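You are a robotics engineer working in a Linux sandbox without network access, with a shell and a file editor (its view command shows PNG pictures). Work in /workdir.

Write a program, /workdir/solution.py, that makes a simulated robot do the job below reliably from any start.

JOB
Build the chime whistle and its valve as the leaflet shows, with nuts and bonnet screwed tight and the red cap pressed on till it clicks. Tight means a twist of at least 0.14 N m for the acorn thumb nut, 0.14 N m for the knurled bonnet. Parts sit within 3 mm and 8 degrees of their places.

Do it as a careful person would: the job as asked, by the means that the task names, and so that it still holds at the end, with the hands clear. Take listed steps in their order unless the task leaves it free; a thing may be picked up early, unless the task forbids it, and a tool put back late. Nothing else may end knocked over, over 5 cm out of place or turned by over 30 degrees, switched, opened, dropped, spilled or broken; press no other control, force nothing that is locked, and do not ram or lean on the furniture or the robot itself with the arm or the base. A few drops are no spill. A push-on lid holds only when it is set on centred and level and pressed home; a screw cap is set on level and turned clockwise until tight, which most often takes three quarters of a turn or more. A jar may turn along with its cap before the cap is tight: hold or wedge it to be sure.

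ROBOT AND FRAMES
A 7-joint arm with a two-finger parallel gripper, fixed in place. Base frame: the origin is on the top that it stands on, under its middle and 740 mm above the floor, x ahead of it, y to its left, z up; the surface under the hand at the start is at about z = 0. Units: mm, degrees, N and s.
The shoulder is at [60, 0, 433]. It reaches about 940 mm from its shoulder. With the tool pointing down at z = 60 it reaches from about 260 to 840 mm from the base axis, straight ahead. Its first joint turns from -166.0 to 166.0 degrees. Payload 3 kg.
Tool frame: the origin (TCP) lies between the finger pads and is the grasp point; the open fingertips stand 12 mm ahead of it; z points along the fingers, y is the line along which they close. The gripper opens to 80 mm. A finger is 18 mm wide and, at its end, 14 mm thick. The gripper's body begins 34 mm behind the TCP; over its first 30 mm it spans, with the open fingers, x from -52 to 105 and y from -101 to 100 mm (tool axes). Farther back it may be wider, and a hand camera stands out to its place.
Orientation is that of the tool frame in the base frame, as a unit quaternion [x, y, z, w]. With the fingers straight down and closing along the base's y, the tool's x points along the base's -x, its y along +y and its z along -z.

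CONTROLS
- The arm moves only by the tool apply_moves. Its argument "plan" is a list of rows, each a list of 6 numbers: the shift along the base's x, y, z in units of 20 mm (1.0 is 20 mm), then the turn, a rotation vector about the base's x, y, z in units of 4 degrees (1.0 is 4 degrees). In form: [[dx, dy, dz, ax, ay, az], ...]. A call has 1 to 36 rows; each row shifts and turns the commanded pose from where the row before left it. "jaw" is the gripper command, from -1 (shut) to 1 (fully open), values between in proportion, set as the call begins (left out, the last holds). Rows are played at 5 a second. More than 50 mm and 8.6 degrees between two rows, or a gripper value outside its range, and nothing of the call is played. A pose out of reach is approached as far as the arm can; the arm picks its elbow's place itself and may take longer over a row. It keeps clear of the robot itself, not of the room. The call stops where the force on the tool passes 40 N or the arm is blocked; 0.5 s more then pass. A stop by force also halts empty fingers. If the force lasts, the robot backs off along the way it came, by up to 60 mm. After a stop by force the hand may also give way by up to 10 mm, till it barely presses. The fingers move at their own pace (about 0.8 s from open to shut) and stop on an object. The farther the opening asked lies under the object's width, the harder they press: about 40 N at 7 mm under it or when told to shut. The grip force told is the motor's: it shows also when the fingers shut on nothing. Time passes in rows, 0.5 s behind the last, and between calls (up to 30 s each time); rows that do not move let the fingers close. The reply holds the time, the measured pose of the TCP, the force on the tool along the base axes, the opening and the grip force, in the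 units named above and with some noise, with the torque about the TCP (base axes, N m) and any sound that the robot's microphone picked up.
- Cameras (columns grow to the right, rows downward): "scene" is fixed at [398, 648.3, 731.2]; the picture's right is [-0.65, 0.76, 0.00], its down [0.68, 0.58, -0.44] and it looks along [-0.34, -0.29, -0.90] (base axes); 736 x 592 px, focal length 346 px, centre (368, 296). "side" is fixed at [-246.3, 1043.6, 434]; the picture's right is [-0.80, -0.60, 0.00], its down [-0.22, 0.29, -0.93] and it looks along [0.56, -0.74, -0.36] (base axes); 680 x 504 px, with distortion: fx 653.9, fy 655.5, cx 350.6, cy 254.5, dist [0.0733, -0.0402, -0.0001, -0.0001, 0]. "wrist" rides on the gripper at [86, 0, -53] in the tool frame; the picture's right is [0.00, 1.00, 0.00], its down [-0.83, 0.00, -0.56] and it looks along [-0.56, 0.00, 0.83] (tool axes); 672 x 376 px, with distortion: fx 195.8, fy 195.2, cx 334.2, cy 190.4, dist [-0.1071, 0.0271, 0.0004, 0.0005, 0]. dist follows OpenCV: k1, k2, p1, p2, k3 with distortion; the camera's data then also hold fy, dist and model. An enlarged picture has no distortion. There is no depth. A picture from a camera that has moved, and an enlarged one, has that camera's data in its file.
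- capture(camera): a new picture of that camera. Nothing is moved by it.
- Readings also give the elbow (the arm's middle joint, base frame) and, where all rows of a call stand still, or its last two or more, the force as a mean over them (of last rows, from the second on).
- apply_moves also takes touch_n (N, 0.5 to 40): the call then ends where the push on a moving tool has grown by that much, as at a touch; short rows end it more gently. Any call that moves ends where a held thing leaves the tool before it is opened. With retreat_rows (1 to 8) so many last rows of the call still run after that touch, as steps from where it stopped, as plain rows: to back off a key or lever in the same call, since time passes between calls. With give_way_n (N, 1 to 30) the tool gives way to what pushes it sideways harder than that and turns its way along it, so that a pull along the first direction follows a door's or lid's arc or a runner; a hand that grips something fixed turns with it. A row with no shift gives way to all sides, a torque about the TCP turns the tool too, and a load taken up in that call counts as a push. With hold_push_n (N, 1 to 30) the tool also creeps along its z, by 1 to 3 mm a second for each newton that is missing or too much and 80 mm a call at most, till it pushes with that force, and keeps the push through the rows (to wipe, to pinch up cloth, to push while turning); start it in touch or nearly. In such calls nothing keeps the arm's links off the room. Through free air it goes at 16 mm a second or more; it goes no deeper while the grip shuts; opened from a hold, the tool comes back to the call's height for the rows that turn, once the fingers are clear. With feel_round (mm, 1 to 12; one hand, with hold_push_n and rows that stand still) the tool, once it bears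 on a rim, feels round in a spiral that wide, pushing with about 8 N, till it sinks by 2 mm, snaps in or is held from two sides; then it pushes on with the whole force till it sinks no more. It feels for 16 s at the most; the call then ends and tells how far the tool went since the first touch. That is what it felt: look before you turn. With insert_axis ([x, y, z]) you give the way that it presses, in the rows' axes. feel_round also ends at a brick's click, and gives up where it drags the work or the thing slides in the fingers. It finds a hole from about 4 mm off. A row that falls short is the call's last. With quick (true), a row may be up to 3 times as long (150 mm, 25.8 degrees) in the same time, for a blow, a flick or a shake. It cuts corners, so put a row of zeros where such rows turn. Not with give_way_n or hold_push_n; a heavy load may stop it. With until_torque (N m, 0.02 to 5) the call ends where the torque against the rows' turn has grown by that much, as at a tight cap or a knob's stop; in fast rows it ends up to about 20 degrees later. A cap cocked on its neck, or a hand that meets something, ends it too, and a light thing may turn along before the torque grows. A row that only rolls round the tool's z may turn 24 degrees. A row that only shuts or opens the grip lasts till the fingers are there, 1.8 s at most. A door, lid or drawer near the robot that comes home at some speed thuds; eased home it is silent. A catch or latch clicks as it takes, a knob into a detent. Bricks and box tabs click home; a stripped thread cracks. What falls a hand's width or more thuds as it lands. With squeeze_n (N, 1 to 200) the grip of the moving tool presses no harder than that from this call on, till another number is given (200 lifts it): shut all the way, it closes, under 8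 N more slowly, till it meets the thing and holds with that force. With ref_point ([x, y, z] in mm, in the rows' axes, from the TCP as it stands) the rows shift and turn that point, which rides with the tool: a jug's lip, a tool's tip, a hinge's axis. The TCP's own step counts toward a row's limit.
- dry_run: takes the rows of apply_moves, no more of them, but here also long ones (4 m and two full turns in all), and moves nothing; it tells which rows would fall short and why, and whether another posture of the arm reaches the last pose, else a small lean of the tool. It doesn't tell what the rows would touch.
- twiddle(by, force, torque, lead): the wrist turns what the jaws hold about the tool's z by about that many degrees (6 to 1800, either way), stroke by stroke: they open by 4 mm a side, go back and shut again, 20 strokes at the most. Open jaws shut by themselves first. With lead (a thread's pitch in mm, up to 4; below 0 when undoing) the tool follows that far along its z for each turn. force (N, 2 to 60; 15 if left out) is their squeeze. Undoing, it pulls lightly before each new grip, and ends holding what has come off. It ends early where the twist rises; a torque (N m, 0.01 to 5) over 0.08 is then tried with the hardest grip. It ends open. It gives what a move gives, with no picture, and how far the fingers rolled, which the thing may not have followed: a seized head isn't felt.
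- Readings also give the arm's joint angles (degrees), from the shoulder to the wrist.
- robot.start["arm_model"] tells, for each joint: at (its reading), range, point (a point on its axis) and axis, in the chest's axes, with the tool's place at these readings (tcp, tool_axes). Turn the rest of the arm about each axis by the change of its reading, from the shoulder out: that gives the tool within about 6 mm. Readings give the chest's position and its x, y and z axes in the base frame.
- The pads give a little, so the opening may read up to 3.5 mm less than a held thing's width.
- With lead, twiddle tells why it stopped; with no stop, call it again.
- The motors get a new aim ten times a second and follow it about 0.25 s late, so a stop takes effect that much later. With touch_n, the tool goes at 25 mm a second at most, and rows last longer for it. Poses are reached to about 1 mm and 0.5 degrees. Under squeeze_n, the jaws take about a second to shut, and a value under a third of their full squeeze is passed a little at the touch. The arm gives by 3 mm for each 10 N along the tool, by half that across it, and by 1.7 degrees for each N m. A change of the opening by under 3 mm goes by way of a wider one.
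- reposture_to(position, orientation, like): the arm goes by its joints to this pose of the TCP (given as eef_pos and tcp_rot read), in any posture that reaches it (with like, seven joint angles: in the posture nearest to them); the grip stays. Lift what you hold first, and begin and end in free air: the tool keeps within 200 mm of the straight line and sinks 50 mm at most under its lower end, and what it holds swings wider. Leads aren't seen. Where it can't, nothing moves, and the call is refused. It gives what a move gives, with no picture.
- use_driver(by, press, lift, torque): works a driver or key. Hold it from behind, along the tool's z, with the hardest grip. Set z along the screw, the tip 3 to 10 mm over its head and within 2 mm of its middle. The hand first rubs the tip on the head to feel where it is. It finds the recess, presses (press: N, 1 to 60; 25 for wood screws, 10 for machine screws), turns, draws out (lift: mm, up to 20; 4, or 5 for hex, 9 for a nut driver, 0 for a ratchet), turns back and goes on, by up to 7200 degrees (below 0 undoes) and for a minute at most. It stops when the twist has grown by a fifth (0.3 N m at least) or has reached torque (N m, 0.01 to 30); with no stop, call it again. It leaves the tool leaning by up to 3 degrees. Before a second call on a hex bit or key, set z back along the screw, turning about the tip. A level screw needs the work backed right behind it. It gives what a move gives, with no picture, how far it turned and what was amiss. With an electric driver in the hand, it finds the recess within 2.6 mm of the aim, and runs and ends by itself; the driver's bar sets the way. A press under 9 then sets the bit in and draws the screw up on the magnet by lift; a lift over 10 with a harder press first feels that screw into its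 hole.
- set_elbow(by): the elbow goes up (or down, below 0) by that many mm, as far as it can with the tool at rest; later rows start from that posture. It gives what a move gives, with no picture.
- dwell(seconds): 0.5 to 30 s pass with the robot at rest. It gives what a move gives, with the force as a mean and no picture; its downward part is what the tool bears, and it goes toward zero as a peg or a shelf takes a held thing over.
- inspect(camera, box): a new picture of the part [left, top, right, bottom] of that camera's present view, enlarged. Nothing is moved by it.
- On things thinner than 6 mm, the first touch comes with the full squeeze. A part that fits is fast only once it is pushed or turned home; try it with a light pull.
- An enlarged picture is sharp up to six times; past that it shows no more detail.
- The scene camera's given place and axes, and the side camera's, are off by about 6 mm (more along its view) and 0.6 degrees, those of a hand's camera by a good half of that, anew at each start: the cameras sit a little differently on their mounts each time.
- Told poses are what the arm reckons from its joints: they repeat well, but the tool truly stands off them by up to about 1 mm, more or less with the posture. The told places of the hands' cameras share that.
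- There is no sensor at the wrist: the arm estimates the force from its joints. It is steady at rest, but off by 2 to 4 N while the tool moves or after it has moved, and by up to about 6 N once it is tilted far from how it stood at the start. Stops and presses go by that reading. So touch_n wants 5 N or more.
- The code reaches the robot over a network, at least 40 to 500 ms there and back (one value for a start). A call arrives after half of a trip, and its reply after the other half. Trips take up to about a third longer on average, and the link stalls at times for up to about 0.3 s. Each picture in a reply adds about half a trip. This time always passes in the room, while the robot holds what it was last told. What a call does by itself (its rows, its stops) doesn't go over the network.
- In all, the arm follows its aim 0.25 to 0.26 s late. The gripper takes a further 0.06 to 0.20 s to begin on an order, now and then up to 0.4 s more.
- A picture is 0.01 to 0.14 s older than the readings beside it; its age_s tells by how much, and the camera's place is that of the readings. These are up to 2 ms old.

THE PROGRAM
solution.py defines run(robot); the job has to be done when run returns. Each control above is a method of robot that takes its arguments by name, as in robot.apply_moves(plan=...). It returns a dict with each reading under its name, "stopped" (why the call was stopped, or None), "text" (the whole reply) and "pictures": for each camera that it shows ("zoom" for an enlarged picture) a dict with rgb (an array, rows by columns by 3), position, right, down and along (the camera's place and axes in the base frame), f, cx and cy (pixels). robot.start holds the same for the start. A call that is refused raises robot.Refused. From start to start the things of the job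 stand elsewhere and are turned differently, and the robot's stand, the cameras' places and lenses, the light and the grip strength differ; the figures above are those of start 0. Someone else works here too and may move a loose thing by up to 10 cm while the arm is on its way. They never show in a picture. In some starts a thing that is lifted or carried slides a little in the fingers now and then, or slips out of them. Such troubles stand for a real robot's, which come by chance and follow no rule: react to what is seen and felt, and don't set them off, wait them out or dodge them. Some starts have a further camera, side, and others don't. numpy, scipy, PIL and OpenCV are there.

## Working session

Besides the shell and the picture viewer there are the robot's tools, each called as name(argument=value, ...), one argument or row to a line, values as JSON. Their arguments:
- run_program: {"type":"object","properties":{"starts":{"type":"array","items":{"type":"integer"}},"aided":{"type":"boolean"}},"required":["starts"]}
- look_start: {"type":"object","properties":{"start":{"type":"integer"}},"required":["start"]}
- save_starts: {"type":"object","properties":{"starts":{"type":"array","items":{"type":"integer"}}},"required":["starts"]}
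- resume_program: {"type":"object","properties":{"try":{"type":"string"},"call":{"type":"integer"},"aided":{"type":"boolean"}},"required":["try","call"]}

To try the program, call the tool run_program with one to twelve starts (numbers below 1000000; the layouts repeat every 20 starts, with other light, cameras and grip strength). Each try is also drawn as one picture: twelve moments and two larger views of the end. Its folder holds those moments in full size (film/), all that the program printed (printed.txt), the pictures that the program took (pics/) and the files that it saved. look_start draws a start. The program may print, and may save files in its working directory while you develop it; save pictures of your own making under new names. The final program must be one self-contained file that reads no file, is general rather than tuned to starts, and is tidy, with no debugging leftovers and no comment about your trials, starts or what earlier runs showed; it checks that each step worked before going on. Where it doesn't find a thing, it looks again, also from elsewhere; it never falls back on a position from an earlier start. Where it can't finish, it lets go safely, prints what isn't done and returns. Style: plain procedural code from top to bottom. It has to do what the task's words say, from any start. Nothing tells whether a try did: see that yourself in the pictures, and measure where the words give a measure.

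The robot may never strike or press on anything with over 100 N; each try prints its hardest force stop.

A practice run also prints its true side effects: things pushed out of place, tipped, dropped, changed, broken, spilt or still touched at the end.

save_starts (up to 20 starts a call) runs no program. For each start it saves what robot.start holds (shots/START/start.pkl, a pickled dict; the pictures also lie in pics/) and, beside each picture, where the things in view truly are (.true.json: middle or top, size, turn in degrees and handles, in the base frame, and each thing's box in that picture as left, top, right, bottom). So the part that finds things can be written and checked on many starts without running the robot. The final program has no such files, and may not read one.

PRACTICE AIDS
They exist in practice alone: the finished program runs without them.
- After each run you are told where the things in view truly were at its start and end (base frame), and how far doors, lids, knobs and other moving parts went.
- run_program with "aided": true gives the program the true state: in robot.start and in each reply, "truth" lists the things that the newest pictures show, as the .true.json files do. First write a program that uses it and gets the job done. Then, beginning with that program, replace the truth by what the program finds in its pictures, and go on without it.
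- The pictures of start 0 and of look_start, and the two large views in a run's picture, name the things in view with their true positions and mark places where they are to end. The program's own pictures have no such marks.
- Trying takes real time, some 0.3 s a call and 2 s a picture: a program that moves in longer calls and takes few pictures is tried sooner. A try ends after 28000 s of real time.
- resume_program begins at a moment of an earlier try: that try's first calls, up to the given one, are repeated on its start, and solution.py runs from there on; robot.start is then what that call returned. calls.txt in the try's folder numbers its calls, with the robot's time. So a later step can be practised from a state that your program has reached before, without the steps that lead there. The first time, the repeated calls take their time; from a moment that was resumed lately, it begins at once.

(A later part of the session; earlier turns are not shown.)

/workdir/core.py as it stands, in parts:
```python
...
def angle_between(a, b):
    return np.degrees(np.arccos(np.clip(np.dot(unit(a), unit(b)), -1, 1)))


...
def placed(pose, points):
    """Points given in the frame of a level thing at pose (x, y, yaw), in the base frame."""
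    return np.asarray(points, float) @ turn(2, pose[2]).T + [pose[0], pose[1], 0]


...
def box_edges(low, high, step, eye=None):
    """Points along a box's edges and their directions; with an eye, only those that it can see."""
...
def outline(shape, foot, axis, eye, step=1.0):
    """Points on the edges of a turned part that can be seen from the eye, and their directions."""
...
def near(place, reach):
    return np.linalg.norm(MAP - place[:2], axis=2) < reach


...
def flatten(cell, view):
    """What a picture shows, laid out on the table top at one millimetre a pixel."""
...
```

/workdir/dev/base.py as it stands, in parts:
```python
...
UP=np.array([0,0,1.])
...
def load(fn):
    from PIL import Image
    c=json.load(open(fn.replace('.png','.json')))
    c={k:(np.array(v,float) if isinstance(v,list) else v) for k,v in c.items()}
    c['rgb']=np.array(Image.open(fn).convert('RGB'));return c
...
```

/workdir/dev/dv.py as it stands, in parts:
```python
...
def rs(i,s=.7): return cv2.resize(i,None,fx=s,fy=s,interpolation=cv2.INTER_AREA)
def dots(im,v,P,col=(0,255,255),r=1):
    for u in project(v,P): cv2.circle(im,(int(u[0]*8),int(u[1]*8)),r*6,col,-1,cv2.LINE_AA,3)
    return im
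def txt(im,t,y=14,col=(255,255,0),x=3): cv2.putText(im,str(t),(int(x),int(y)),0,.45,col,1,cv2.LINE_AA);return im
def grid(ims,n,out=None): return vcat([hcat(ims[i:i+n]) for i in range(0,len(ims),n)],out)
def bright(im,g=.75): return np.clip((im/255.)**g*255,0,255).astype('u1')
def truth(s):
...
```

```bash
cd /workdir && cat src/60_plan.py dev/exp.py dev/aid.py dev/dv.py solution.py; ls runs/019_start11 runs/019_start11/pics | head -60; cat runs/019_start11/trace.txt | head -60
```

```text
# ---------------------------------------------------------------- planning a grasp

def crowding(clearance):
    return 3 * np.exp(-clearance / 2.5)


def hold_of(name, lean, height, ahead):
    """A part in the tool frame, gripped at height up its axis and ahead mm in front of the TCP."""
    axis = tool_frame(0, lean)[2]
    return dict(name=name, axis=axis, foot=ahead * UP - height * axis)


def fits_hand(hold):
    boxes = hand_model(int(np.ceil(SHAPES[hold['name']]['width'])))[0]
    gaps = box_distance(surface(hold)[:, None], boxes[:, 0], boxes[:, 1]).min(0)
    return gaps[:2].min() > -0.4 and gaps[2:].min() > 1.5


def upright_frame(hold, azimuth):
    """The tool's orientation that makes a held part stand upright, the camera towards azimuth."""
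    R = tool_frame(azimuth, np.degrees(np.arctan2(hold['axis'][0], -hold['axis'][2])))
    return spin(np.degrees(np.cross(R @ hold['axis'], UP))) @ R


def viewpoint(cell, room, hold, R, tip, posture):
    """A place near a tip from which the wrist camera sees it past the fingers and the held part."""
    around = tip + corners((-7, -7, -10), (7, 7, 0))
    forwards = unit(np.cross(UP, R[:, 1]))
    for up, back in ((22, 0), (22, 18), (38, 0), (25, 40), (50, 20), (30, 65), (60, 45), (25, -30), (50, -40), (80, 0)):
        p = tip + up * UP - back * forwards - R @ hold['foot']
        view = dict(camera_at(cell, p, R), tool=(p, R, SHAPES[hold['name']]['width']))
        hidden = behind_hand(view, around) | behind_part(SHAPES[hold['name']], p + R @ hold['foot'], UP, around, view['p'])
        if in_picture(view, project(view, around), 25).all() and not hidden.any():
            load = p + surface(hold) @ R.T
            if hand_clearance(room, p, R, 40) > 8 and cdist(load[::3], room[1]).min() > 8 and block_distance(room, load).min() > 10:
                found = posture_for(room, p, R, posture, 0.03)
                if found and found[1] < 8:
                    return p, found[0]
    return None


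def plan_placing(cell, room, hold, place):
    """The best way to bring a held part down on its place, or None."""
    opening = SHAPES[hold['name']]['width'] + 8
    tip = placed(cell['manifold'], place['over'])
    stud = np.array([0, 0, place['over'][2] - place['home']]) - np.outer(np.arange(0, 60, 2), UP)
    stud = hold['foot'] + (stud[:, 2:] - np.arange(0, place['drop'] + 1, 2)).T[..., None] * hold['axis']
    palm = hand_model(int(np.ceil(opening)))[0][6:]
    least = 2 * np.argmax(box_distance(stud[:, :, None], palm[:, 0], palm[:, 1]).min((1, 2)) > 3)
    ways = []
    for azimuth in cell['manifold'][2] + np.arange(0, 360, 15):
        R = upright_frame(hold, azimuth)
        home = tip * [1, 1, 0] + place['home'] * UP - R @ hold['foot']
        for drop in np.arange(least, min(least + 10, place['drop']) + 1, 2):
            clearance = hand_clearance(room, home + drop * UP, R, opening)
            if clearance > (0.5 if drop + 2 > place['drop'] else 2.5):
                clearance = min(hand_clearance(room, home + (drop + up) * UP, R, opening) for up in (0, 15, 35, 60))
                found = posture_for(room, home + drop * UP, R, cell['joints']) if clearance > 0.5 else None
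                if found:
                    ways.append((found[1] + crowding(clearance) + drop / 40, azimuth, drop, found[0], R))
                break
    for cost, azimuth, drop, posture, R in sorted(ways, key=lambda way: way[0]):
        found = viewpoint(cell, room, hold, R, tip, posture)
        if found:
            return dict(cost=cost, azimuth=azimuth, drop=drop, R=R, view=found[0], posture=found[1])
    return None


def grasps(part):
    """The ways to take hold of a part, the handiest first: cost, hold and the tool's orientation."""
    shape, tilt = SHAPES[part['name']], angle_between(part['axis'], UP)
    lying = turn(2, heading(part['axis'])) @ turn(1, tilt)
    leans = np.array([0, 10, -10, 20, -20, 32, -32, 45, 60]) if tilt < 8 else np.arange(-70, 126, 8)
    found = []
    for lean in leans:
        frames = lying @ tool_frame(np.arange(0, 360, 15), lean)
        slant, roll = np.degrees(np.arccos(-frames[:, 2, 2].clip(-1, 1))), np.degrees(np.arcsin(np.abs(frames[:, 2, 1]).clip(0, 1)))
        usable = (slant < 66) & (roll < 35)
        for rank, height in enumerate(shape['grips']):
            for ahead in (0, 3, 6, 8):
                hold = hold_of(part['name'], lean, height, ahead)
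                if usable.any() and fits_hand(hold):
                    cost = abs(lean) / (25 if lean > 0 else 15) + (slant / 35) ** 2 + (roll / 18) ** 2 + 0.4 * rank + (ahead / 7) ** 2
                    found += [(c, (lean, height, ahead), hold, R) for c, R in zip(cost[usable], frames[usable])]
    return sorted(found, key=lambda grasp: grasp[0])


def plan_pick(cell, part, place):
    """The best grasp of a loose part that also lets it be put on its place, or None."""
    room, width = room_of(cell, part), SHAPES[part['name']]['width']
    best, placings = None, {}
    for cost, key, hold, R in grasps(part):
        if best and cost + 1 > best['cost']:
            break
        if key in placings and placings[key] is None:
            continue
        p = part['foot'] - R @ hold['foot']
        way = unit(UP - R[:, 2]) if R[2, 2] > -0.9 else UP
        for spare in (16, 8):
            clearance = hand_clearance(room, p, R, width + spare)
            if clearance > 3:
                break
        cost += crowding(clearance) + (16 - spare) / 16
        if clearance < 0.6 or (best and cost > best['cost']):
            continue
        low = posture_for(room, p, R, cell['joints'])
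        high = low and posture_for(room, p + HOVER * way, R, low[0], 0.03)
        if not high or high[1] > low[1] + 5 or min(hand_clearance(room, p + d * way, R, width + spare) for d in (12, 30, HOVER)) < 0.6:
            continue
        if key not in placings:
            placings[key] = plan_placing(cell, room, hold, place) if place else dict(cost=0)
        if placings[key] and (best is None or cost + low[1] + placings[key]['cost'] < best['cost']):
            best = dict(cost=cost + low[1] + placings[key]['cost'], hold=hold, key=key, p=p, R=R, way=way,
                        opening=width + spare, posture=high[0], placing=placings[key])
    return best
from aid import *
import os
CALLS=[0];LOG=[]
_send=core.send
def send(cell,control,**a):
    r=_send(cell,control,**a);CALLS[0]+=1
    with open('trace.txt','a') as f:
        b={k:(v if k!='plan' else f'{len(v)}x{(np.sum(v,0)*[20,20,20,4,4,4]).round(1)}') for k,v in a.items() if k not in('orientation',)}
        if 'like' in b: b['like']=np.round(b['like']);b['position']=np.round(b['position'],1)
        print(CALLS[0],control,b,'->',{k:r.get(k) for k in('time','stopped','eef_pos','force','wrist_torque','opening','grasp_force','joint angles') if k in r},file=f)
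        if r.get('stopped') or 'ound' in r.get('text','') or control=='twiddle': print('    TEXT',r['text'].split('chest axes')[-1][52:].replace('\n',' | '),file=f)
    return r
core.send=send
def say(*a):
    print(*a)
    with open('trace.txt','a') as f: print('##',*a,file=f)
def snap(cell,tag):
    c={k:v for k,v in cell.items() if k!='robot'}
    pickle.dump(c,open(f'state_{tag}.pkl','wb'));say('SNAP',tag,'call',CALLS[0])
def restore(robot,run,tag,n=0):
    CALLS[0]=n
    c=pickle.load(open(f'/workdir/runs/{run}/state_{tag}.pkl','rb'));c['robot']=robot;note(c,robot.start);return c
N=[0]
def show(v,tag,*pts):
    im=bright(v['rgb']).copy()
    for P,c in zip(pts,((0,255,255),(255,0,255),(255,255,0))): dots(im,v,P,c)
    N[0]+=1;cv2.imwrite(f'v{N[0]:03d}_{tag.replace(" ","_")}.jpg',txt(im,tag)[...,::-1])
    pickle.dump({k:x for k,x in v.items() if k!='gradients'},open(f'v{N[0]:03d}.pkl','wb'))
def edges_of(part,v): return outline(SHAPES[part['name']],part['foot'],part['axis'],v['p'])[0]
def man_edges(cell,v,pose,dz=0): return placed(pose,manifold_edges(cell,relative(pose,v['p'])-dz*UP)[0])+dz*UP
def calibrate(cell):
    pose=cell['manifold'];c=placed(pose,np.zeros(3));views=[];room=room_of(cell)
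    for a,x,z in ((180,-70,200),(180,70,200),(90,0,215),(270,0,215)):
        R=tool_frame(heading(c-SHOULDER)+a);p=placed(pose,[x,0,z])+R[:,0]*15
        f=posture_for(room,p,R,cell['joints'])
        if not f or hand_clearance(room,p,R,80)<15: continue
        travel(cell,p,R,f[0]);views.append(look_at(cell,placed(pose,np.vstack([corners(*PLATE),list(STUDS.values())])),8))
    x,s,e=fit_manifold(cell,views,pose,[3,3,1,.01,3,3,8,.4,.4,.4],[8,6,4,3,2,1.5,1,.7,.5,.4])
    say('calib',x,s,e);cell['manifold']=x[:3];cell['error']=x[4:]
    for v in views: show(correct(v,x[4:]),'calib',man_edges(cell,v,x))
def measure(cell,part):
    sh=SHAPES[part['name']];v=look_at(cell,surface(part),10)
    d=best_shift(v,*outline(sh,part['foot'],part['axis'],v['p']),5);ray=unit(middle(part)-v['p']);d=d-ray*d[2]/ray[2]
    st=part['axis'][2]>.99
    new,s=fit_part([v],dict(part,foot=part['foot']+d),[3,3,.3]+([.01]*3 if st else [1,1,8]),[1.5,1,.7,.5,.3,.25])
    say('measure',part['name'],new['foot']-part['foot'],round(s,2));show(v,'m '+part['name'],edges_of(new,v));part.update(new)
def in_hand(cell):
    h=cell['held'];v=look_at(cell,carried(cell,cell['p'],cell['R']),6);p,R,_=v['tool']
    part=dict(h,foot=p+R@h['foot'],axis=R@h['axis'])
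    new,s=fit_part([v],part,[1.5,.4,.7,.2,.15,.2],[1.5,1,.7,.5,.3,.25],R)
    n=dict(h,foot=(new['foot']-p)@R,axis=new['axis']@R)
    say('inhand',n['foot']-h['foot'],n['axis']-h['axis'],round(s,2));show(v,'h '+h['name'],edges_of(new,v));cell['held']=n
def pick(cell,part,place,meas=True):
    pl=plan_pick(cell,part,place);say('plan',part['name'],pl['key'],round(pl['cost'],1))
    travel(cell,pl['p']+HOVER*pl['way'],pl['R'],pl['posture'])
    if meas: measure(cell,part)
    R=pl['R'];p=part['foot']-R@pl['hold']['foot']
    set_jaws(cell,pl['opening'])
    go(cell,p+15*pl['way'],R,rest=0);r=slide(cell,p,R,speed=40,rest=2,touch_n=10);say('at',cell['p']-p,r['stopped'])
    r=set_jaws(cell,0);say('grip',r['opening'],r['grasp_force'],r['force'])
    cell['held']=dict(name=part['name'],foot=(part['foot']-cell['p'])@cell['R'],axis=part['axis']@cell['R'])
    cell['loose']=[q for q in cell['loose'] if q is not part]
    try:
        go(cell,p+HOVER*pl['way'],R,rest=2)
        if cell['opening']<2: raise Trouble('empty')
    except Trouble as e:
        say('TROUBLE',e);cell['held']=None;cell['loose'].append(part);return pick(cell,part,place)
    in_hand(cell);return pl
def aim(cell,place):
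    pl=plan_placing(cell,room_of(cell),cell['held'],place);say('placing',pl['azimuth']-cell['manifold'][2],pl['drop'])
    travel(cell,pl['view'],pl['R'],pl['posture'])
    if cell['opening']<2: raise Trouble('lost')
    in_hand(cell)
    pose=cell['manifold'];tip=placed(pose,place['over']);h=cell['held']
    vs=[look_at(cell,placed(pose,np.vstack([corners(*PLATE),list(STUDS.values())])),5),look_at(cell,tip[None]-[0,0,6],18)]
    keep=lambda v,P:~behind_part(SHAPES[h['name']],v['tool'][0]+v['tool'][1]@h['foot'],v['tool'][1]@h['axis'],P,v['p'])
    x,s,e=fit_manifold(cell,vs,pose,[1.5,1.5,.3,1]+[.001]*6,[1.5,1,.7,.5,.3],keep)
    t2=placed(x,place['over'])+x[3]*UP;say('aim',t2-tip,round(s,2),e[:4])
    for v in vs: show(v,'aim',man_edges(cell,v,x,x[3]))
    R=upright_frame(h,pl['azimuth'])
    return pl,R,t2-place['over'][2]*UP-R@h['foot']
def insert(cell,key,off=(0,0,0),extra=3,tn=12):
    place=SEATS[key];pl,R,base=aim(cell,place);base=base+off
    go(cell,base+(place['entry']+20)*UP,R,rest=0);go(cell,base+(place['entry']+4)*UP,R,rest=2);say('above',cell['p']-base)
    snap(cell,'above_'+key.replace(' ','_'))
    goal=place['home']+pl['drop']-(extra if pl['drop']==0 else 0)
    for k in range(3):
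        r=slide(cell,base+goal*UP,R,speed=25,touch_n=tn);say('down',cell['p']-base,'goal',goal,bool(r['stopped']),r['force'])
        if not r['stopped'] or (cell['p']-base)[2]<goal+extra+1.5: break
    return base
def let_go(cell,key,z=None):
    h=cell['held'];place=SEATS[key]
    r=set_jaws(cell,SHAPES[h['name']]['width']+8);say('open',r['opening']);cell['held']=None
    go(cell,cell['p']*[1,1,0]+UP*max(cell['p'][2]+50,place['over'][2]+35),rest=2)
    part=dict(name=h['name'],axis=UP,foot=place['over']*[1,1,0]+UP*(z or place['home']))
    w=dict(part,foot=placed(cell['manifold'],part['foot']));v=look_at(cell,surface(w),15)
    new,s=fit_part([v],w,[.5,.5,5,.5,.5,.01],[3,2,1.5,1,.7,.5,.3]);say('seated',new['foot']-w['foot'],round(s,2));show(v,'s '+key,edges_of(new,v))
    cell['built'].append(part);snap(cell,key.replace(' ','_'))
def first(cell,n): return [p for p in cell['loose'] if p['name']==n][0]

def around(cell,tag,P,pad=25,azs=(180,90),tilt=-20,d=45):
    for a in azs:
        R=tool_frame(cell['manifold'][2]+a,tilt);p=P-R[:,2]*d+UP*25
        f=posture_for(room_of(cell),p,R,cell['joints'])
        if f and hand_clearance(room_of(cell),p,R,80)>8:
            travel(cell,p,R,f[0]);v=look_at(cell,P[None],pad);show(v,tag,man_edges(cell,v,cell['manifold']))
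def roll(cell,deg,dz=0,rate=24,rest=1,**o):
    p,R=cell['aim'];n=int(np.ceil(abs(deg)/rate))
    row=np.concatenate([R[:,2]*dz/20,R[:,2]*deg/4])/n
    r=send(cell,'apply_moves',plan=[row.tolist()]*n+[[0.]*6]*rest,**o)
    if not r['stopped']: cell['aim']=p+R[:,2]*dz,R@turn(2,deg)
    return r
def rep(tag,cell,r): say(tag,'az',round(heading(cell['R'][:,0]),1),cell['p'],'F',r['force'],'T',r['wrist_torque'][2],'o',r['opening'],'q57',r['joint angles'][4::2],'t',r['time'],r['stopped'],[r[k] for k in r if 'ound' in k or 'allow' in k])

_photo=core.photograph;SHOTS=[]
def photograph(cell,box=None):
    v=_photo(cell,box);SHOTS.append(dict(v,call=CALLS[0]));return v
core.photograph=photograph
def keep(cell,name='all'):
    pickle.dump(dict(cell={k:v for k,v in cell.items() if k!='robot'},views=SHOTS),open(name+'.pkl','wb'))
def compare(cell,s):
    T=[t for t in truth(s%20)];out=[]
    m=[t for t in T if t['name']=='manifold'][0];out.append(f"man {(cell['manifold']-[*m['centre'][:2],m['yaw']]+180)%360-180}")
    left=list(cell['loose']);worst=0
    for t in T:
        if t['name'] in('manifold','red cap'): continue
        q=min(left,key=lambda q:np.linalg.norm(middle(q)-t['centre']),default=None);d=q and np.linalg.norm(middle(q)-t['centre'])
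        if q is None or d>15: out.append('MISSING '+t['name']);continue
        left=[x for x in left if x is not q];worst=max(worst,d)
        if q['name']!=t['name'] or abs(angle_between(q['axis'],UP)-t['tilt'])>10 or d>4 or q['merit']<SURE: out.append(f"{t['name']}/{t['tilt']} as {q['name']}/{angle_between(q['axis'],UP):.0f} m{q['merit']:.2f} d{d:.1f}")
    out+=[f"extra {q['name']}/{angle_between(q['axis'],UP):.0f} m{q['merit']:.2f}" for q in left]
    return '; '.join(out)+f' worst {worst:.1f}'
from dv import *
NAMES={'small steam chamber':'small chamber'}
def short(n): return n.replace('whistle ','').replace('steam ','').replace('valve ','').replace('acorn thumb ','').replace('knurled ','')
def new_cell(robot,start):
    cell=dict(robot=robot,error=np.zeros(6),manifold=None,wall=None,leaflet=None,boards=[],loose=[],looks=[],built=[],held=None)
    note(cell,start); v=as_view(start['pictures']['wrist'])
    cell['lens']=v; cell['mount']=((v['told_p']-cell['p'])@cell['R'],v['told_R']@cell['R'])
    return cell
def from_truth(cell,T):
    cell['loose']=[]
    for t in T:
        n=short(t['name'])
        if n=='manifold': cell['manifold']=np.array([t['centre'][0],t['centre'][1],t['yaw']],float)
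        elif n in SHAPES:
            z=10 if t['foot_top_z'][0]>5 else 0
            if t['tilt']<5: cell['loose'].append(dict(name=n,foot=np.array([t['centre'][0],t['centre'][1],z],float),axis=UP))
            else:
                a=pointing(t['yaw'],t['tilt']); cell['loose'].append(dict(name=n,foot=np.array(t['centre'],float)-a*SHAPES[n]['height']/2,axis=a))
import sys,pickle,json,time,glob; sys.path.insert(0,'/workdir'); sys.path.insert(0,'/workdir/dev')
from core import *
import core
from rect import hcat,vcat
from base import load,shot
np.set_printoptions(precision=2,suppress=True,linewidth=170)
def rs(i,s=.7): return cv2.resize(i,None,fx=s,fy=s,interpolation=cv2.INTER_AREA)
def dots(im,v,P,col=(0,255,255),r=1):
    for u in project(v,P): cv2.circle(im,(int(u[0]*8),int(u[1]*8)),r*6,col,-1,cv2.LINE_AA,3)
    return im
def txt(im,t,y=14,col=(255,255,0),x=3): cv2.putText(im,str(t),(int(x),int(y)),0,.45,col,1,cv2.LINE_AA);return im
def grid(ims,n,out=None): return vcat([hcat(ims[i:i+n]) for i in range(0,len(ims),n)],out)
def bright(im,g=.75): return np.clip((im/255.)**g*255,0,255).astype('u1')
def truth(s):
    d={}
    for c in ('scene','wrist','side'):
        try:
            for t in json.load(open(f'/workdir/shots/{s}/pics/000_{c}.true.json'))['things']: d[(t['name'],tuple(t['centre']))]=t
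        except FileNotFoundError: pass
    out=[]
    for t in d.values():
        n=t['name'].replace('whistle ','').replace('steam ','').replace('valve ','').replace('acorn thumb ','').replace('knurled ','')
        out.append(dict(t,name=n,centre=np.array(t['centre'])))
    return out
import sys; sys.path.insert(0,'/workdir/dev')
from exp import *
def run(robot):
    s=int(os.getcwd().split('start')[-1]);cell=new_cell(robot,robot.start);t=time.time()
    try:
        survey_furniture(cell);n=len(SHOTS);t1=time.time()
        search(cell,(0.04+np.minimum(cell['hints'],1))*np.exp(-(np.linalg.norm(MAP-cell['manifold'][:2],axis=2)/560)**4),12)
        say(compare(cell,s),'looks',len(cell['looks']),'pics',n,len(SHOTS),'real',round(t1-t),round(time.time()-t1));keep(cell)
        for part in cell['loose']:
            if part['name']=='cap' or (part['axis'][2]<.9 and SHAPES[part['name']]['kind'] in('chamber','nut')):
                for k in range(2):
                    if stand_over(cell,middle(part),190): look_at(cell,surface(part),8)
    finally: keep(cell)
runs/019_start11:
all.pkl
calls.txt
film
film.png
pics
printed.txt
solution.py
trace.txt

runs/019_start11/pics:
000_scene.json
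000_scene.png
000_side.json
000_side.png
000_wrist.json
000_wrist.png
002_wrist.json
002_wrist.png
005_wrist.json
005_wrist.png
007_wrist.json
007_wrist.png
011_zoom.json
011_zoom.png
015_zoom.json
015_zoom.png
020_zoom.json
020_zoom.png
026_zoom.json
026_zoom.png
028_zoom.json
028_zoom.png
029_zoom.json
029_zoom.png
030_zoom.json
030_zoom.png
032_zoom.json
032_zoom.png
033_zoom.json
033_zoom.png
034_zoom.json
034_zoom.png
1 reposture_to {'position': array([235. , 303.1, 430. ]), 'like': array([ 60., -26.,   0., 143.,   0.,  77.,   0.])} -> {'time': 2.5, 'stopped': None, 'eef_pos': [234.7, 303.2, 430.2], 'force': [2.1, -0.2, -1.0], 'wrist_torque': [0.12, 0.15, 0.01], 'opening': 80.0, 'grasp_force': 0.0, 'joint angles': [57.9, -26.1, 2.0, 143.0, 0.8, 77.1, -0.6]}
2 capture {'camera': 'wrist'} -> {'stopped': None}
3 reposture_to {'position': array([410.,  -0., 430.]), 'like': array([ -0., -26.,   0., 143.,   0.,  77.,   0.])} -> {'time': 5.5, 'stopped': None, 'eef_pos': [409.7, -0.0, 430.3], 'force': [2.0, -0.1, -2.4], 'wrist_torque': [-0.03, 0.34, -0.03], 'opening': 80.0, 'grasp_force': 0.0, 'joint angles': [0.3, -26.2, -0.3, 143.1, -0.1, 77.0, 0.1]}
4 capture {'camera': 'wrist'} -> {'stopped': None}
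5 reposture_to {'position': array([ 235. , -303.1,  430. ]), 'like': array([-60., -26.,   0., 143.,   0.,  77.,   0.])} -> {'time': 8.6, 'stopped': None, 'eef_pos': [234.2, -303.0, 430.2], 'force': [2.0, 0.7, -1.3], 'wrist_torque': [-0.02, 0.28, -0.01], 'opening': 80.0, 'grasp_force': 0.1, 'joint angles': [-58.1, -26.2, -1.8, 143.1, -0.7, 77.1, 0.6]}
6 capture {'camera': 'wrist'} -> {'stopped': None}
7 reposture_to {'position': array([356.6, -84.6, 205. ]), 'like': array([-14.,  -9.,  -2., 172.,  -1.,  16., -92.])} -> {'time': 15.0, 'stopped': None, 'eef_pos': [356.4, -85.0, 204.8], 'force': [1.3, -0.9, -0.6], 'wrist_torque': [0.23, 0.11, 0.05], 'opening': 80.0, 'grasp_force': 0.0, 'joint angles': [-14.5, -8.6, -1.9, 172.6, -1.4, 15.8, -92.1]}
8 apply_moves {'plan': '3x[-0. -0.  0.  0.  0. -0.]'} -> {'time': 16.4, 'stopped': None, 'eef_pos': [356.5, -84.9, 204.7], 'force': [2.1, -0.4, -0.3], 'wrist_torque': [0.17, 0.15, 0.06], 'opening': 80.0, 'grasp_force': 0.0, 'joint angles': [-14.4, -8.6, -1.9, 172.6, -1.3, 15.9, -92.0]}
9 inspect {'camera': 'wrist', 'box': [261, 19, 436, 281]} -> {'stopped': None}
10 reposture_to {'position': array([394.9, -17.1, 205. ]), 'like': array([ -4.,  -5.,   1., 168.,   0.,  17.,  10.])} -> {'time': 20.2, 'stopped': None, 'eef_pos': [394.6, -17.3, 205.4], 'force': [-0.5, -0.2, 0.0], 'wrist_torque': [-0.1, -0.15, -0.1], 'opening': 80.0, 'grasp_force': 0.2, 'joint angles': [-7.0, -4.9, 4.4, 167.7, 1.2, 17.3, 9.5]}
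11 apply_moves {'plan': '3x[-0. -0.  0. -0.  0. -0.]'} -> {'time': 21.5, 'stopped': None, 'eef_pos': [394.6, -17.3, 205.4], 'force': [-0.5, -0.2, -0.1], 'wrist_torque': [-0.06, -0.12, -0.08], 'opening': 80.0, 'grasp_force': 0.1, 'joint angles': [-7.0, -4.9, 4.4, 167.7, 1.2, 17.3, 9.4]}
12 inspect {'camera': 'wrist', 'box': [131, 8, 397, 235]} -> {'stopped': None}
13 reposture_to {'position': array([ 411.8, -158.4,  213.2]), 'like': array([-41.,   4.,  30., 159.,  78.,  -3., -76.])} -> {'time': 25.0, 'stopped': None, 'eef_pos': [411.4, -159.1, 213.1], 'force': [-1.2, 0.7, -0.9], 'wrist_torque': [0.06, -0.01, 0.05], 'opening': 80.0, 'grasp_force': 0.1, 'joint angles': [-33.0, 3.7, 22.4, 159.1, 78.5, -3.0, -76.8]}
14 reposture_to {'position': array([ 295.9, -116.1,  205. ]), 'like': array([ -75.,   13.,   56.,  151.,  154.,  -24., -162.])} -> {'time': 27.9, 'stopped': None, 'eef_pos': [296.0, -116.6, 204.9], 'force': [1.4, 0.7, -2.0], 'wrist_torque': [-0.06, 0.02, -0.04], 'opening': 80.0, 'grasp_force': 0.1, 'joint angles': [-78.7, 13.5, 61.0, 151.4, 150.5, -24.6, -158.1]}
15 apply_moves {'plan': '3x[-0.  0.  0.  0.  0. -0.]'} -> {'time': 29.3, 'stopped': None, 'eef_pos': [296.0, -116.8, 204.8], 'force': [1.3, 1.0, -2.0], 'wrist_torque': [-0.07, 0.0, -0.03], 'opening': 80.0, 'grasp_force': 0.2, 'joint angles': [-78.7, 13.6, 61.0, 151.4, 150.4, -24.6, -158.1]}
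16 inspect {'camera': 'wrist', 'box': [274, 82, 471, 281]} -> {'stopped': None}
17 reposture_to {'position': array([ 385.2, -177.9,  211.7]), 'like': array([-45.,   2.,  32., 162.,  76.,  -4., -33.])} -> {'time': 33.7, 'stopped': None, 'eef_pos': [384.9, -177.7, 211.4], 'force': [-0.3, -1.8, -0.6], 'wrist_torque': [0.1, -0.12, 0.03], 'opening': 80.0, 'grasp_force': 0.1, 'joint angles': [-44.8, 2.6, 31.2, 161.7, 77.2, -4.4, -34.5]}
18 reposture_to {'position': array([363.4, -55.4, 205. ]), 'like': array([-12.,  -9.,   2., 172.,   1.,  16.,  92.])} -> {'time': 37.5, 'stopped': None, 'eef_pos': [363.2, -55.7, 205.6], 'force': [1.3, -1.3, -0.7], 'wrist_torque': [0.18, 0.04, 0.01], 'opening': 80.0, 'grasp_force': 0.0, 'joint angles': [-13.7, -8.8, 3.9, 172.6, 1.8, 16.0, 91.7]}
19 apply_moves {'plan': '3x[-0.  0.  0.  0.  0.  0.]'} -> {'time': 38.9, 'stopped': None, 'eef_pos': [363.3, -55.7, 205.5], 'force': [1.4, -1.3, -0.4], 'wrist_torque': [0.18, 0.06, -0.01], 'opening': 80.0, 'grasp_force': 0.1, 'joint angles': [-13.7, -8.8, 3.9, 172.6, 1.8, 16.0, 91.6]}
20 inspect {'camera': 'wrist', 'box': [261, 17, 439, 257]} -> {'stopped': None}
21 reposture_to {'position': array([376.9,  -7.9, 286.2]), 'like': array([-15., -26.,  20., 168.,  -2.,  39., 108.])} -> {'time': 42.8, 'stopped': None, 'eef_pos': [377.1, -7.8, 286.2], 'force': [-0.7, -2.0, -1.9], 'wrist_torque': [0.2, -0.09, -0.02], 'opening': 80.0, 'grasp_force': 0.0, 'joint angles': [-15.3, -25.9, 20.2, 167.9, -1.6, 39.5, 108.1]}
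22 inspect {'camera': 'wrist', 'box': [174, 35, 494, 215]} -> {'stopped': None}
23 inspect {'camera': 'wrist', 'box': [254, 50, 315, 120]} -> {'stopped': None}
24 inspect {'camera': 'wrist', 'box': [269, 172, 309, 212]} -> {'stopped': None}
25 inspect {'camera': 'wrist', 'box': [343, 172, 383, 212]} -> {'stopped': None}
26 inspect {'camera': 'wrist', 'box': [257, 116, 298, 156]} -> {'stopped': None}
27 inspect {'camera': 'wrist', 'box': [468, 55, 515, 100]} -> {'stopped': None}
## man [-0.55 -0.08 -0.25]; MISSING small chamber; MISSING small spindle; MISSING small bell; MISSING middle chamber; MISSING middle spindle; MISSING large chamber; MISSING large spindle; MISSING large bell; MISSING spring; MISSING plunger; MISSING nut worst 1.3 looks 1 pics 7 13 real 50 15
```

```bash
cd /workdir && cat > dev/c1.py <<'E'
from aid import *
s=sys.argv[1]
d=pickle.load(open(f'runs/019_start{s}/all.pkl','rb'));cell=d['cell'];V=d['views']
print(cell['looks'],cell['manifold'],cell['wall'],cell['leaflet'],cell['boards'],cell['joints'],cell['p'])
interest=(0.04+np.minimum(cell['hints'],1))*np.exp(-(np.linalg.norm(MAP-cell['manifold'][:2],axis=2)/560)**4)
interest = interest * cell['table'] * near(SHOULDER, 900) * ~near(SHOULDER, 110)
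for k in range(8):
    worth = cv2.GaussianBlur(interest, (0, 0), 80 / MAP_STEP) * cell['table']
    spot = np.append(MAP.reshape(-1, 2)[worth.argmax()], 15);print(spot,worth.max())
    interest=interest*(1-.5*near(spot,100))
im=np.dstack([np.minimum(cell['hints'],1),cell['table']*.3,interest])
cv2.imwrite('pics/c1.png',cv2.resize((im*255).astype('u1')[::-1,:,::-1],None,fx=2,fy=2))
E
python3 dev/c1.py 11
```

```text
[(array([360., -75.,  15.]), array([399.85,  84.41, 324.03]))] [357.45 -75.08 225.75] [ 605.   -350.    -44.13] [ 461.05 -190.33  -44.81] [{'pose': array([ 161.45, -292.07,  147.5 ]), 'pegs': []}, {'pose': array([571.81, 118.71, 122.85]), 'pegs': []}] [-15.3 -25.9  20.2 167.9  -1.6  39.5 108.1] [377.1  -7.8 286.2]
[ 560. -290.   15.] 0.7492982721296616
[ 650. -180.   15.] 0.6102922075564023
[ 480. -365.   15.] 0.5579088365677403
[ 625. -360.   15.] 0.42442632125821067
[-130.  -15.   15.] 0.4027202159599563
[ 690. -175.   15.] 0.3929386116724501
[ 455. -255.   15.] 0.3792136234544195
[360. -75.  15.] 0.34302327051242426
```

View /workdir/pics/c1.png

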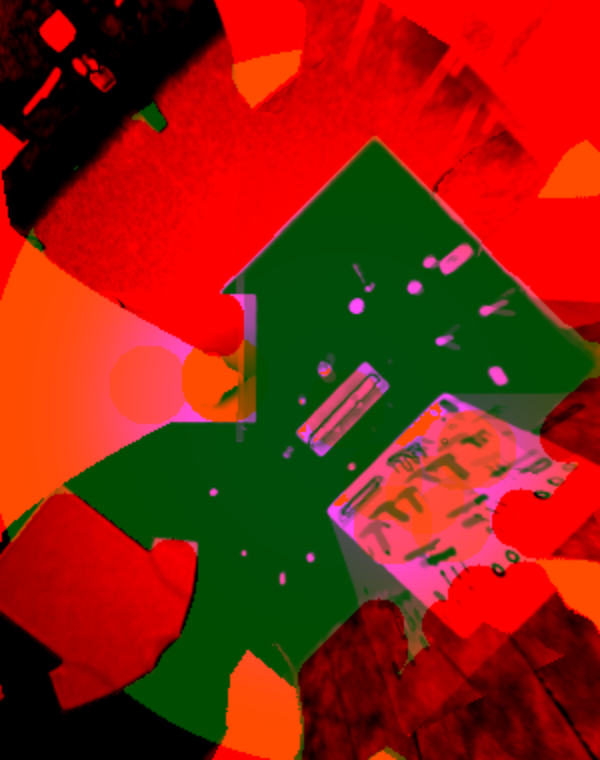

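```bash
cd /workdir && cat > dev/c2.py <<'E'
from aid import *
ims=[]
for s in (11,13,16,18):
    d=pickle.load(open(f'runs/019_start{s}/all.pkl','rb'));cell=d['cell'];V=d['views']
    print(s,len(V),[(p['name'],round(angle_between(p['axis'],UP)),round(p['merit'],2)) for p in cell['loose']])
    for k,v in enumerate(V[7:]):
        im=bright(v['rgb']).copy()
        for p in cell['loose']: dots(im,v,outline(SHAPES[p['name']],p['foot'],p['axis'],v['p'])[0])
        f=230/max(im.shape[:2]);ims.append(txt(rs(im,f),f'{s}:{k+7}'))
print(len(ims))
grid(ims,8,'pics/c2.png')
E
python3 dev/c2.py; cat dev/rect.py | head -30
```

```text
11 13 [('middle bell', 0, np.float64(0.76)), ('bonnet', 0, np.float64(0.86)), ('nut', 0, np.float64(0.73)), ('nut', 0, np.float64(0.68))]
13 38 [('nut', 0, np.float64(0.8)), ('middle bell', 0, np.float64(0.83)), ('small bell', 0, np.float64(0.57)), ('cap', 0, np.float64(0.78)), ('nut', 117, np.float64(0.82)), ('spring', 90, np.float64(0.76)), ('bonnet', 90, np.float64(0.74)), ('nut', 0, np.float64(0.74)), ('plunger', 97, np.float64(0.28)), ('plunger', 97, np.float64(0.3)), ('plunger', 97, np.float64(0.28))]
16 23 [('large chamber', 0, np.float64(0.75)), ('small chamber', 0, np.float64(0.77)), ('middle chamber', 63, np.float64(0.82)), ('bonnet', 0, np.float64(0.89)), ('nut', 0, np.float64(0.7)), ('nut', 0, np.float64(0.75)), ('cap', 0, np.float64(0.71)), ('spring', 90, np.float64(0.68))]
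18 26 [('small bell', 0, np.float64(0.68)), ('small chamber', 0, np.float64(0.76)), ('large chamber', 0, np.float64(0.57)), ('spring', 0, np.float64(0.79)), ('large bell', 0, np.float64(0.65)), ('large spindle', 0, np.float64(0.76)), ('small spindle', 0, np.float64(0.73)), ('nut', 119, np.float64(0.82)), ('middle bell', 0, np.float64(0.67)), ('middle chamber', 0, np.float64(0.59)), ('cap', 0, np.float64(0.76))]
72
import sys; sys.path.insert(0,'/workdir/dev')
from base import *
def rect(pic,O,ax,rr,h0,h1,S=10):
    ax=np.array(ax,float);O=np.array(O,float)
    v=O-pic['position'];e=np.cross(v,ax);e/=np.linalg.norm(e)
    r,h=np.meshgrid(np.arange(-rr,rr,1/S),np.arange(h1,h0,-1/S))
    u=project(pic,O+r[...,None]*e+h[...,None]*ax).astype('f4')-.5
    im=cv2.remap(pic['rgb'],u[...,0],u[...,1],cv2.INTER_CUBIC)
    im=np.clip((im/255.)**.7*255,0,255).astype('u1'); g=im.copy()
    for x in range(-rr//5*5,rr,5):
        cv2.line(g,(int((x+rr)*S),0),(int((x+rr)*S),9999),(255,255,255),1); cv2.putText(im,str(x),(int((x+rr)*S),12),0,.4,(0,255,255));cv2.putText(g,str(x),(int((x+rr)*S),12),0,.4,(0,255,255))
    for y in range(h0//5*5,h1,5):
        cv2.line(g,(0,int((h1-y)*S)),(9999,int((h1-y)*S)),(255,255,255),1); cv2.putText(im,str(y),(0,int((h1-y)*S)),0,.4,(0,255,255));cv2.putText(g,str(y),(0,int((h1-y)*S)),0,.4,(0,255,255))
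    return cv2.addWeighted(im,.7,g,.3,0)
def hcat(ims,out=None):
    H=max(i.shape[0] for i in ims)
    o=np.hstack([np.pad(i,((0,H-i.shape[0]),(0,4),(0,0))) for i in ims])
    if out: cv2.imwrite(out,o[...,::-1])
    return o
def vcat(ims,out=None):
    W=max(i.shape[1] for i in ims)
    o=np.vstack([np.pad(i,((0,4),(0,W-i.shape[1]),(0,0))) for i in ims])
    if out: cv2.imwrite(out,o[...,::-1])
    return o
if __name__=='__main__':
    L=lambda n:load(f'/workdir/runs/004_start0/pics/{n:03d}_zoom.png')
    d=np.array([-1.5,0,0])
    a=hcat([rect(L(1),[125,365,0]+d,UP,20,-8,32),rect(L(4),[265,470,0]+d,UP,22,-8,32),rect(L(7),[185,554,10]+d,UP,24,-8,32),rect(L(12),[295,-64,10]+d,UP,16,-8,32)])
    b=hcat([rect(L(6),[249,362,0]+d,UP,22,-6,68),rect(L(5),[269,742,0]+d,UP,20,-6,76),rect(L(15),[377,-113,0]+d,UP,18,-6,42),rect(L(10),[238,175,0]+d,UP,12,-6,42),rect(L(16),[364,219,0]+d,UP,20,20,76)])
    vcat([a,b],'/workdir/pics/a.png')
```

View /workdir/pics/c2.png

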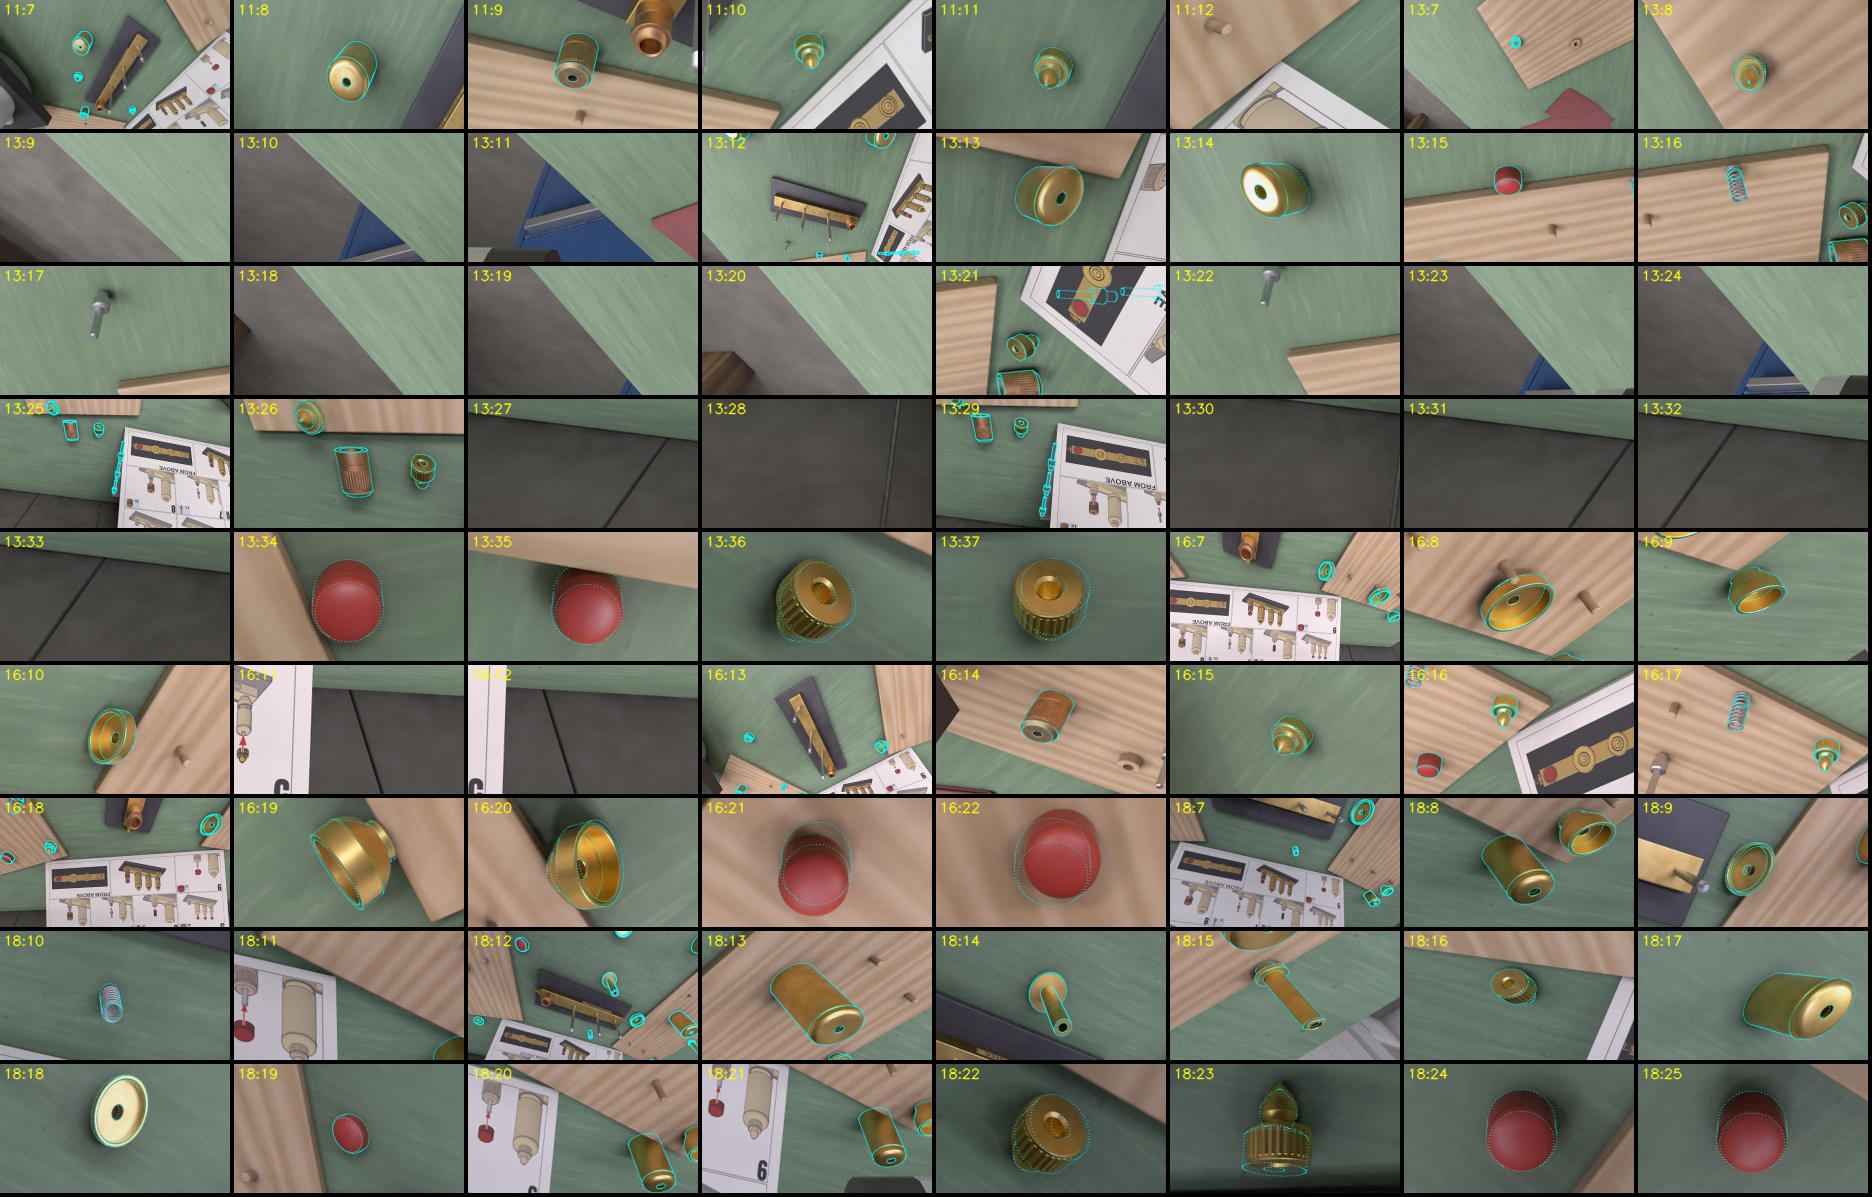

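```bash
cd /workdir && cat > dev/c3.py <<'E'
from aid import *
ims=[]
for s,k in ((13,17),(13,16),(16,17),(16,14),(18,9),(16,21)):
    d=pickle.load(open(f'runs/019_start{s}/all.pkl','rb'));cell=d['cell'];v=d['views'][k]
    im=bright(v['rgb']).copy()
    for b in cell['boards']: dots(im,v,placed(b['pose'],box_edges(*BOARD,3)[0]))
    f=flatten(cell,v);m=np.dstack([f['brass'],f['known']*.3,f['steel']])
    ims+=[rs(im,480/max(im.shape[:2])),rs((m*255).astype('u1'),270/max(m.shape[:2]))]
    print(s,cell['boards'])
grid(ims,4,'pics/c2.png')
for s in (13,16):
    for t in truth(s): print(s,t['name'],t['centre'],t['tilt'],t['size'],t['foot_top_z'])
E
python3 dev/c3.py
```

```text
13 [{'pose': array([ 320.97, -108.77,  168.25]), 'pegs': []}, {'pose': array([ 305.01, -714.06,    8.54]), 'pegs': []}]
13 [{'pose': array([ 320.97, -108.77,  168.25]), 'pegs': []}, {'pose': array([ 305.01, -714.06,    8.54]), 'pegs': []}]
16 [{'pose': array([ 235.57, -215.35,  146.62]), 'pegs': []}, {'pose': array([639.85, 189.97, 122.98]), 'pegs': []}]
16 [{'pose': array([ 235.57, -215.35,  146.62]), 'pegs': []}, {'pose': array([639.85, 189.97, 122.98]), 'pegs': []}]
18 [{'pose': array([ 302.06, -147.29,  146.93]), 'pegs': []}, {'pose': array([710.15, 258.85, 122.79]), 'pegs': []}]
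16 [{'pose': array([ 235.57, -215.35,  146.62]), 'pegs': []}, {'pose': array([639.85, 189.97, 122.98]), 'pegs': []}]
13 manifold [ 263. -400.   70.] 0 [250.0, 90.0, 140.0] [0.0, 140.0]
13 small chamber [ 158. -162.   21.] 0 [26.0, 26.0, 21.0] [10.0, 31.0]
13 small spindle [421. -52.  39.] 0 [21.0, 21.0, 57.0] [10.0, 67.0]
13 small bell [ 125. -234.   23.] 0 [26.0, 26.0, 45.0] [0.0, 45.0]
13 middle chamber [361. -88.  21.] 0 [32.0, 32.0, 21.0] [10.0, 31.0]
13 middle spindle [299.  47.  35.] 0 [27.0, 27.0, 70.0] [0.0, 70.0]
13 middle bell [ 380. -254.   29.] 0 [32.0, 32.0, 58.0] [0.0, 58.0]
13 large chamber [240.  57.  11.] 0 [38.0, 38.0, 21.0] [0.0, 21.0]
13 large spindle [387.  28.  42.] 0 [33.0, 33.0, 84.0] [0.0, 84.0]
13 large bell [242. -16.  46.] 0 [38.0, 38.0, 72.0] [10.0, 82.0]
13 spring [ 362. -601.   25.] 0 [12.0, 11.0, 30.0] [10.0, 40.0]
13 plunger [ 148. -530.   22.] 0 [13.0, 13.0, 44.0] [0.0, 44.0]
13 nut [ 450. -755.   23.] 0 [20.0, 20.0, 25.0] [10.0, 35.0]
13 nut [ 187. -715.   23.] 0 [20.0, 20.0, 25.0] [10.0, 35.0]
13 nut [ 478. -667.    8.] 117 [20.0, 20.0, 25.0] [-8.0, 24.0]
13 bonnet [ 483. -724.   13.] 89 [26.0, 26.0, 33.0] [-6.0, 31.0]
16 manifold [423.  34.  70.] 0 [250.0, 90.0, 140.0] [0.0, 140.0]
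16 small chamber [840. 131.  11.] 0 [26.0, 26.0, 21.0] [0.0, 21.0]
16 small spindle [716. 279.  39.] 0 [21.0, 21.0, 57.0] [10.0, 67.0]
16 small bell [586. 393.  23.] 0 [26.0, 26.0, 45.0] [0.0, 45.0]
16 middle chamber [600.  36.  13.] 63 [32.0, 32.0, 21.0] [-9.0, 36.0]
16 middle spindle [646. 360.  45.] 0 [27.0, 27.0, 70.0] [10.0, 80.0]
16 middle bell [435. 225.  29.] 0 [32.0, 32.0, 58.0] [0.0, 58.0]
16 large chamber [722. 106.  21.] 0 [38.0, 38.0, 21.0] [10.0, 31.0]
16 large spindle [478. 340.  12.] 97 [33.0, 33.0, 84.0] [-14.0, 37.0]
16 large bell [689. 212.  46.] 0 [38.0, 38.0, 72.0] [10.0, 82.0]
16 spring [ 322. -151.   25.] 0 [12.0, 11.0, 30.0] [10.0, 40.0]
16 plunger [ 251. -230.   32.] 0 [13.0, 13.0, 44.0] [10.0, 54.0]
16 nut [ 171. -342.    8.] 117 [20.0, 20.0, 25.0] [-10.0, 26.0]
16 nut [240.  18.  13.] 0 [20.0, 20.0, 25.0] [0.0, 25.0]
16 nut [ 386. -203.   23.] 0 [20.0, 20.0, 25.0] [10.0, 35.0]
16 bonnet [ 168. -185.   27.] 0 [26.0, 26.0, 33.0] [10.0, 43.0]
```

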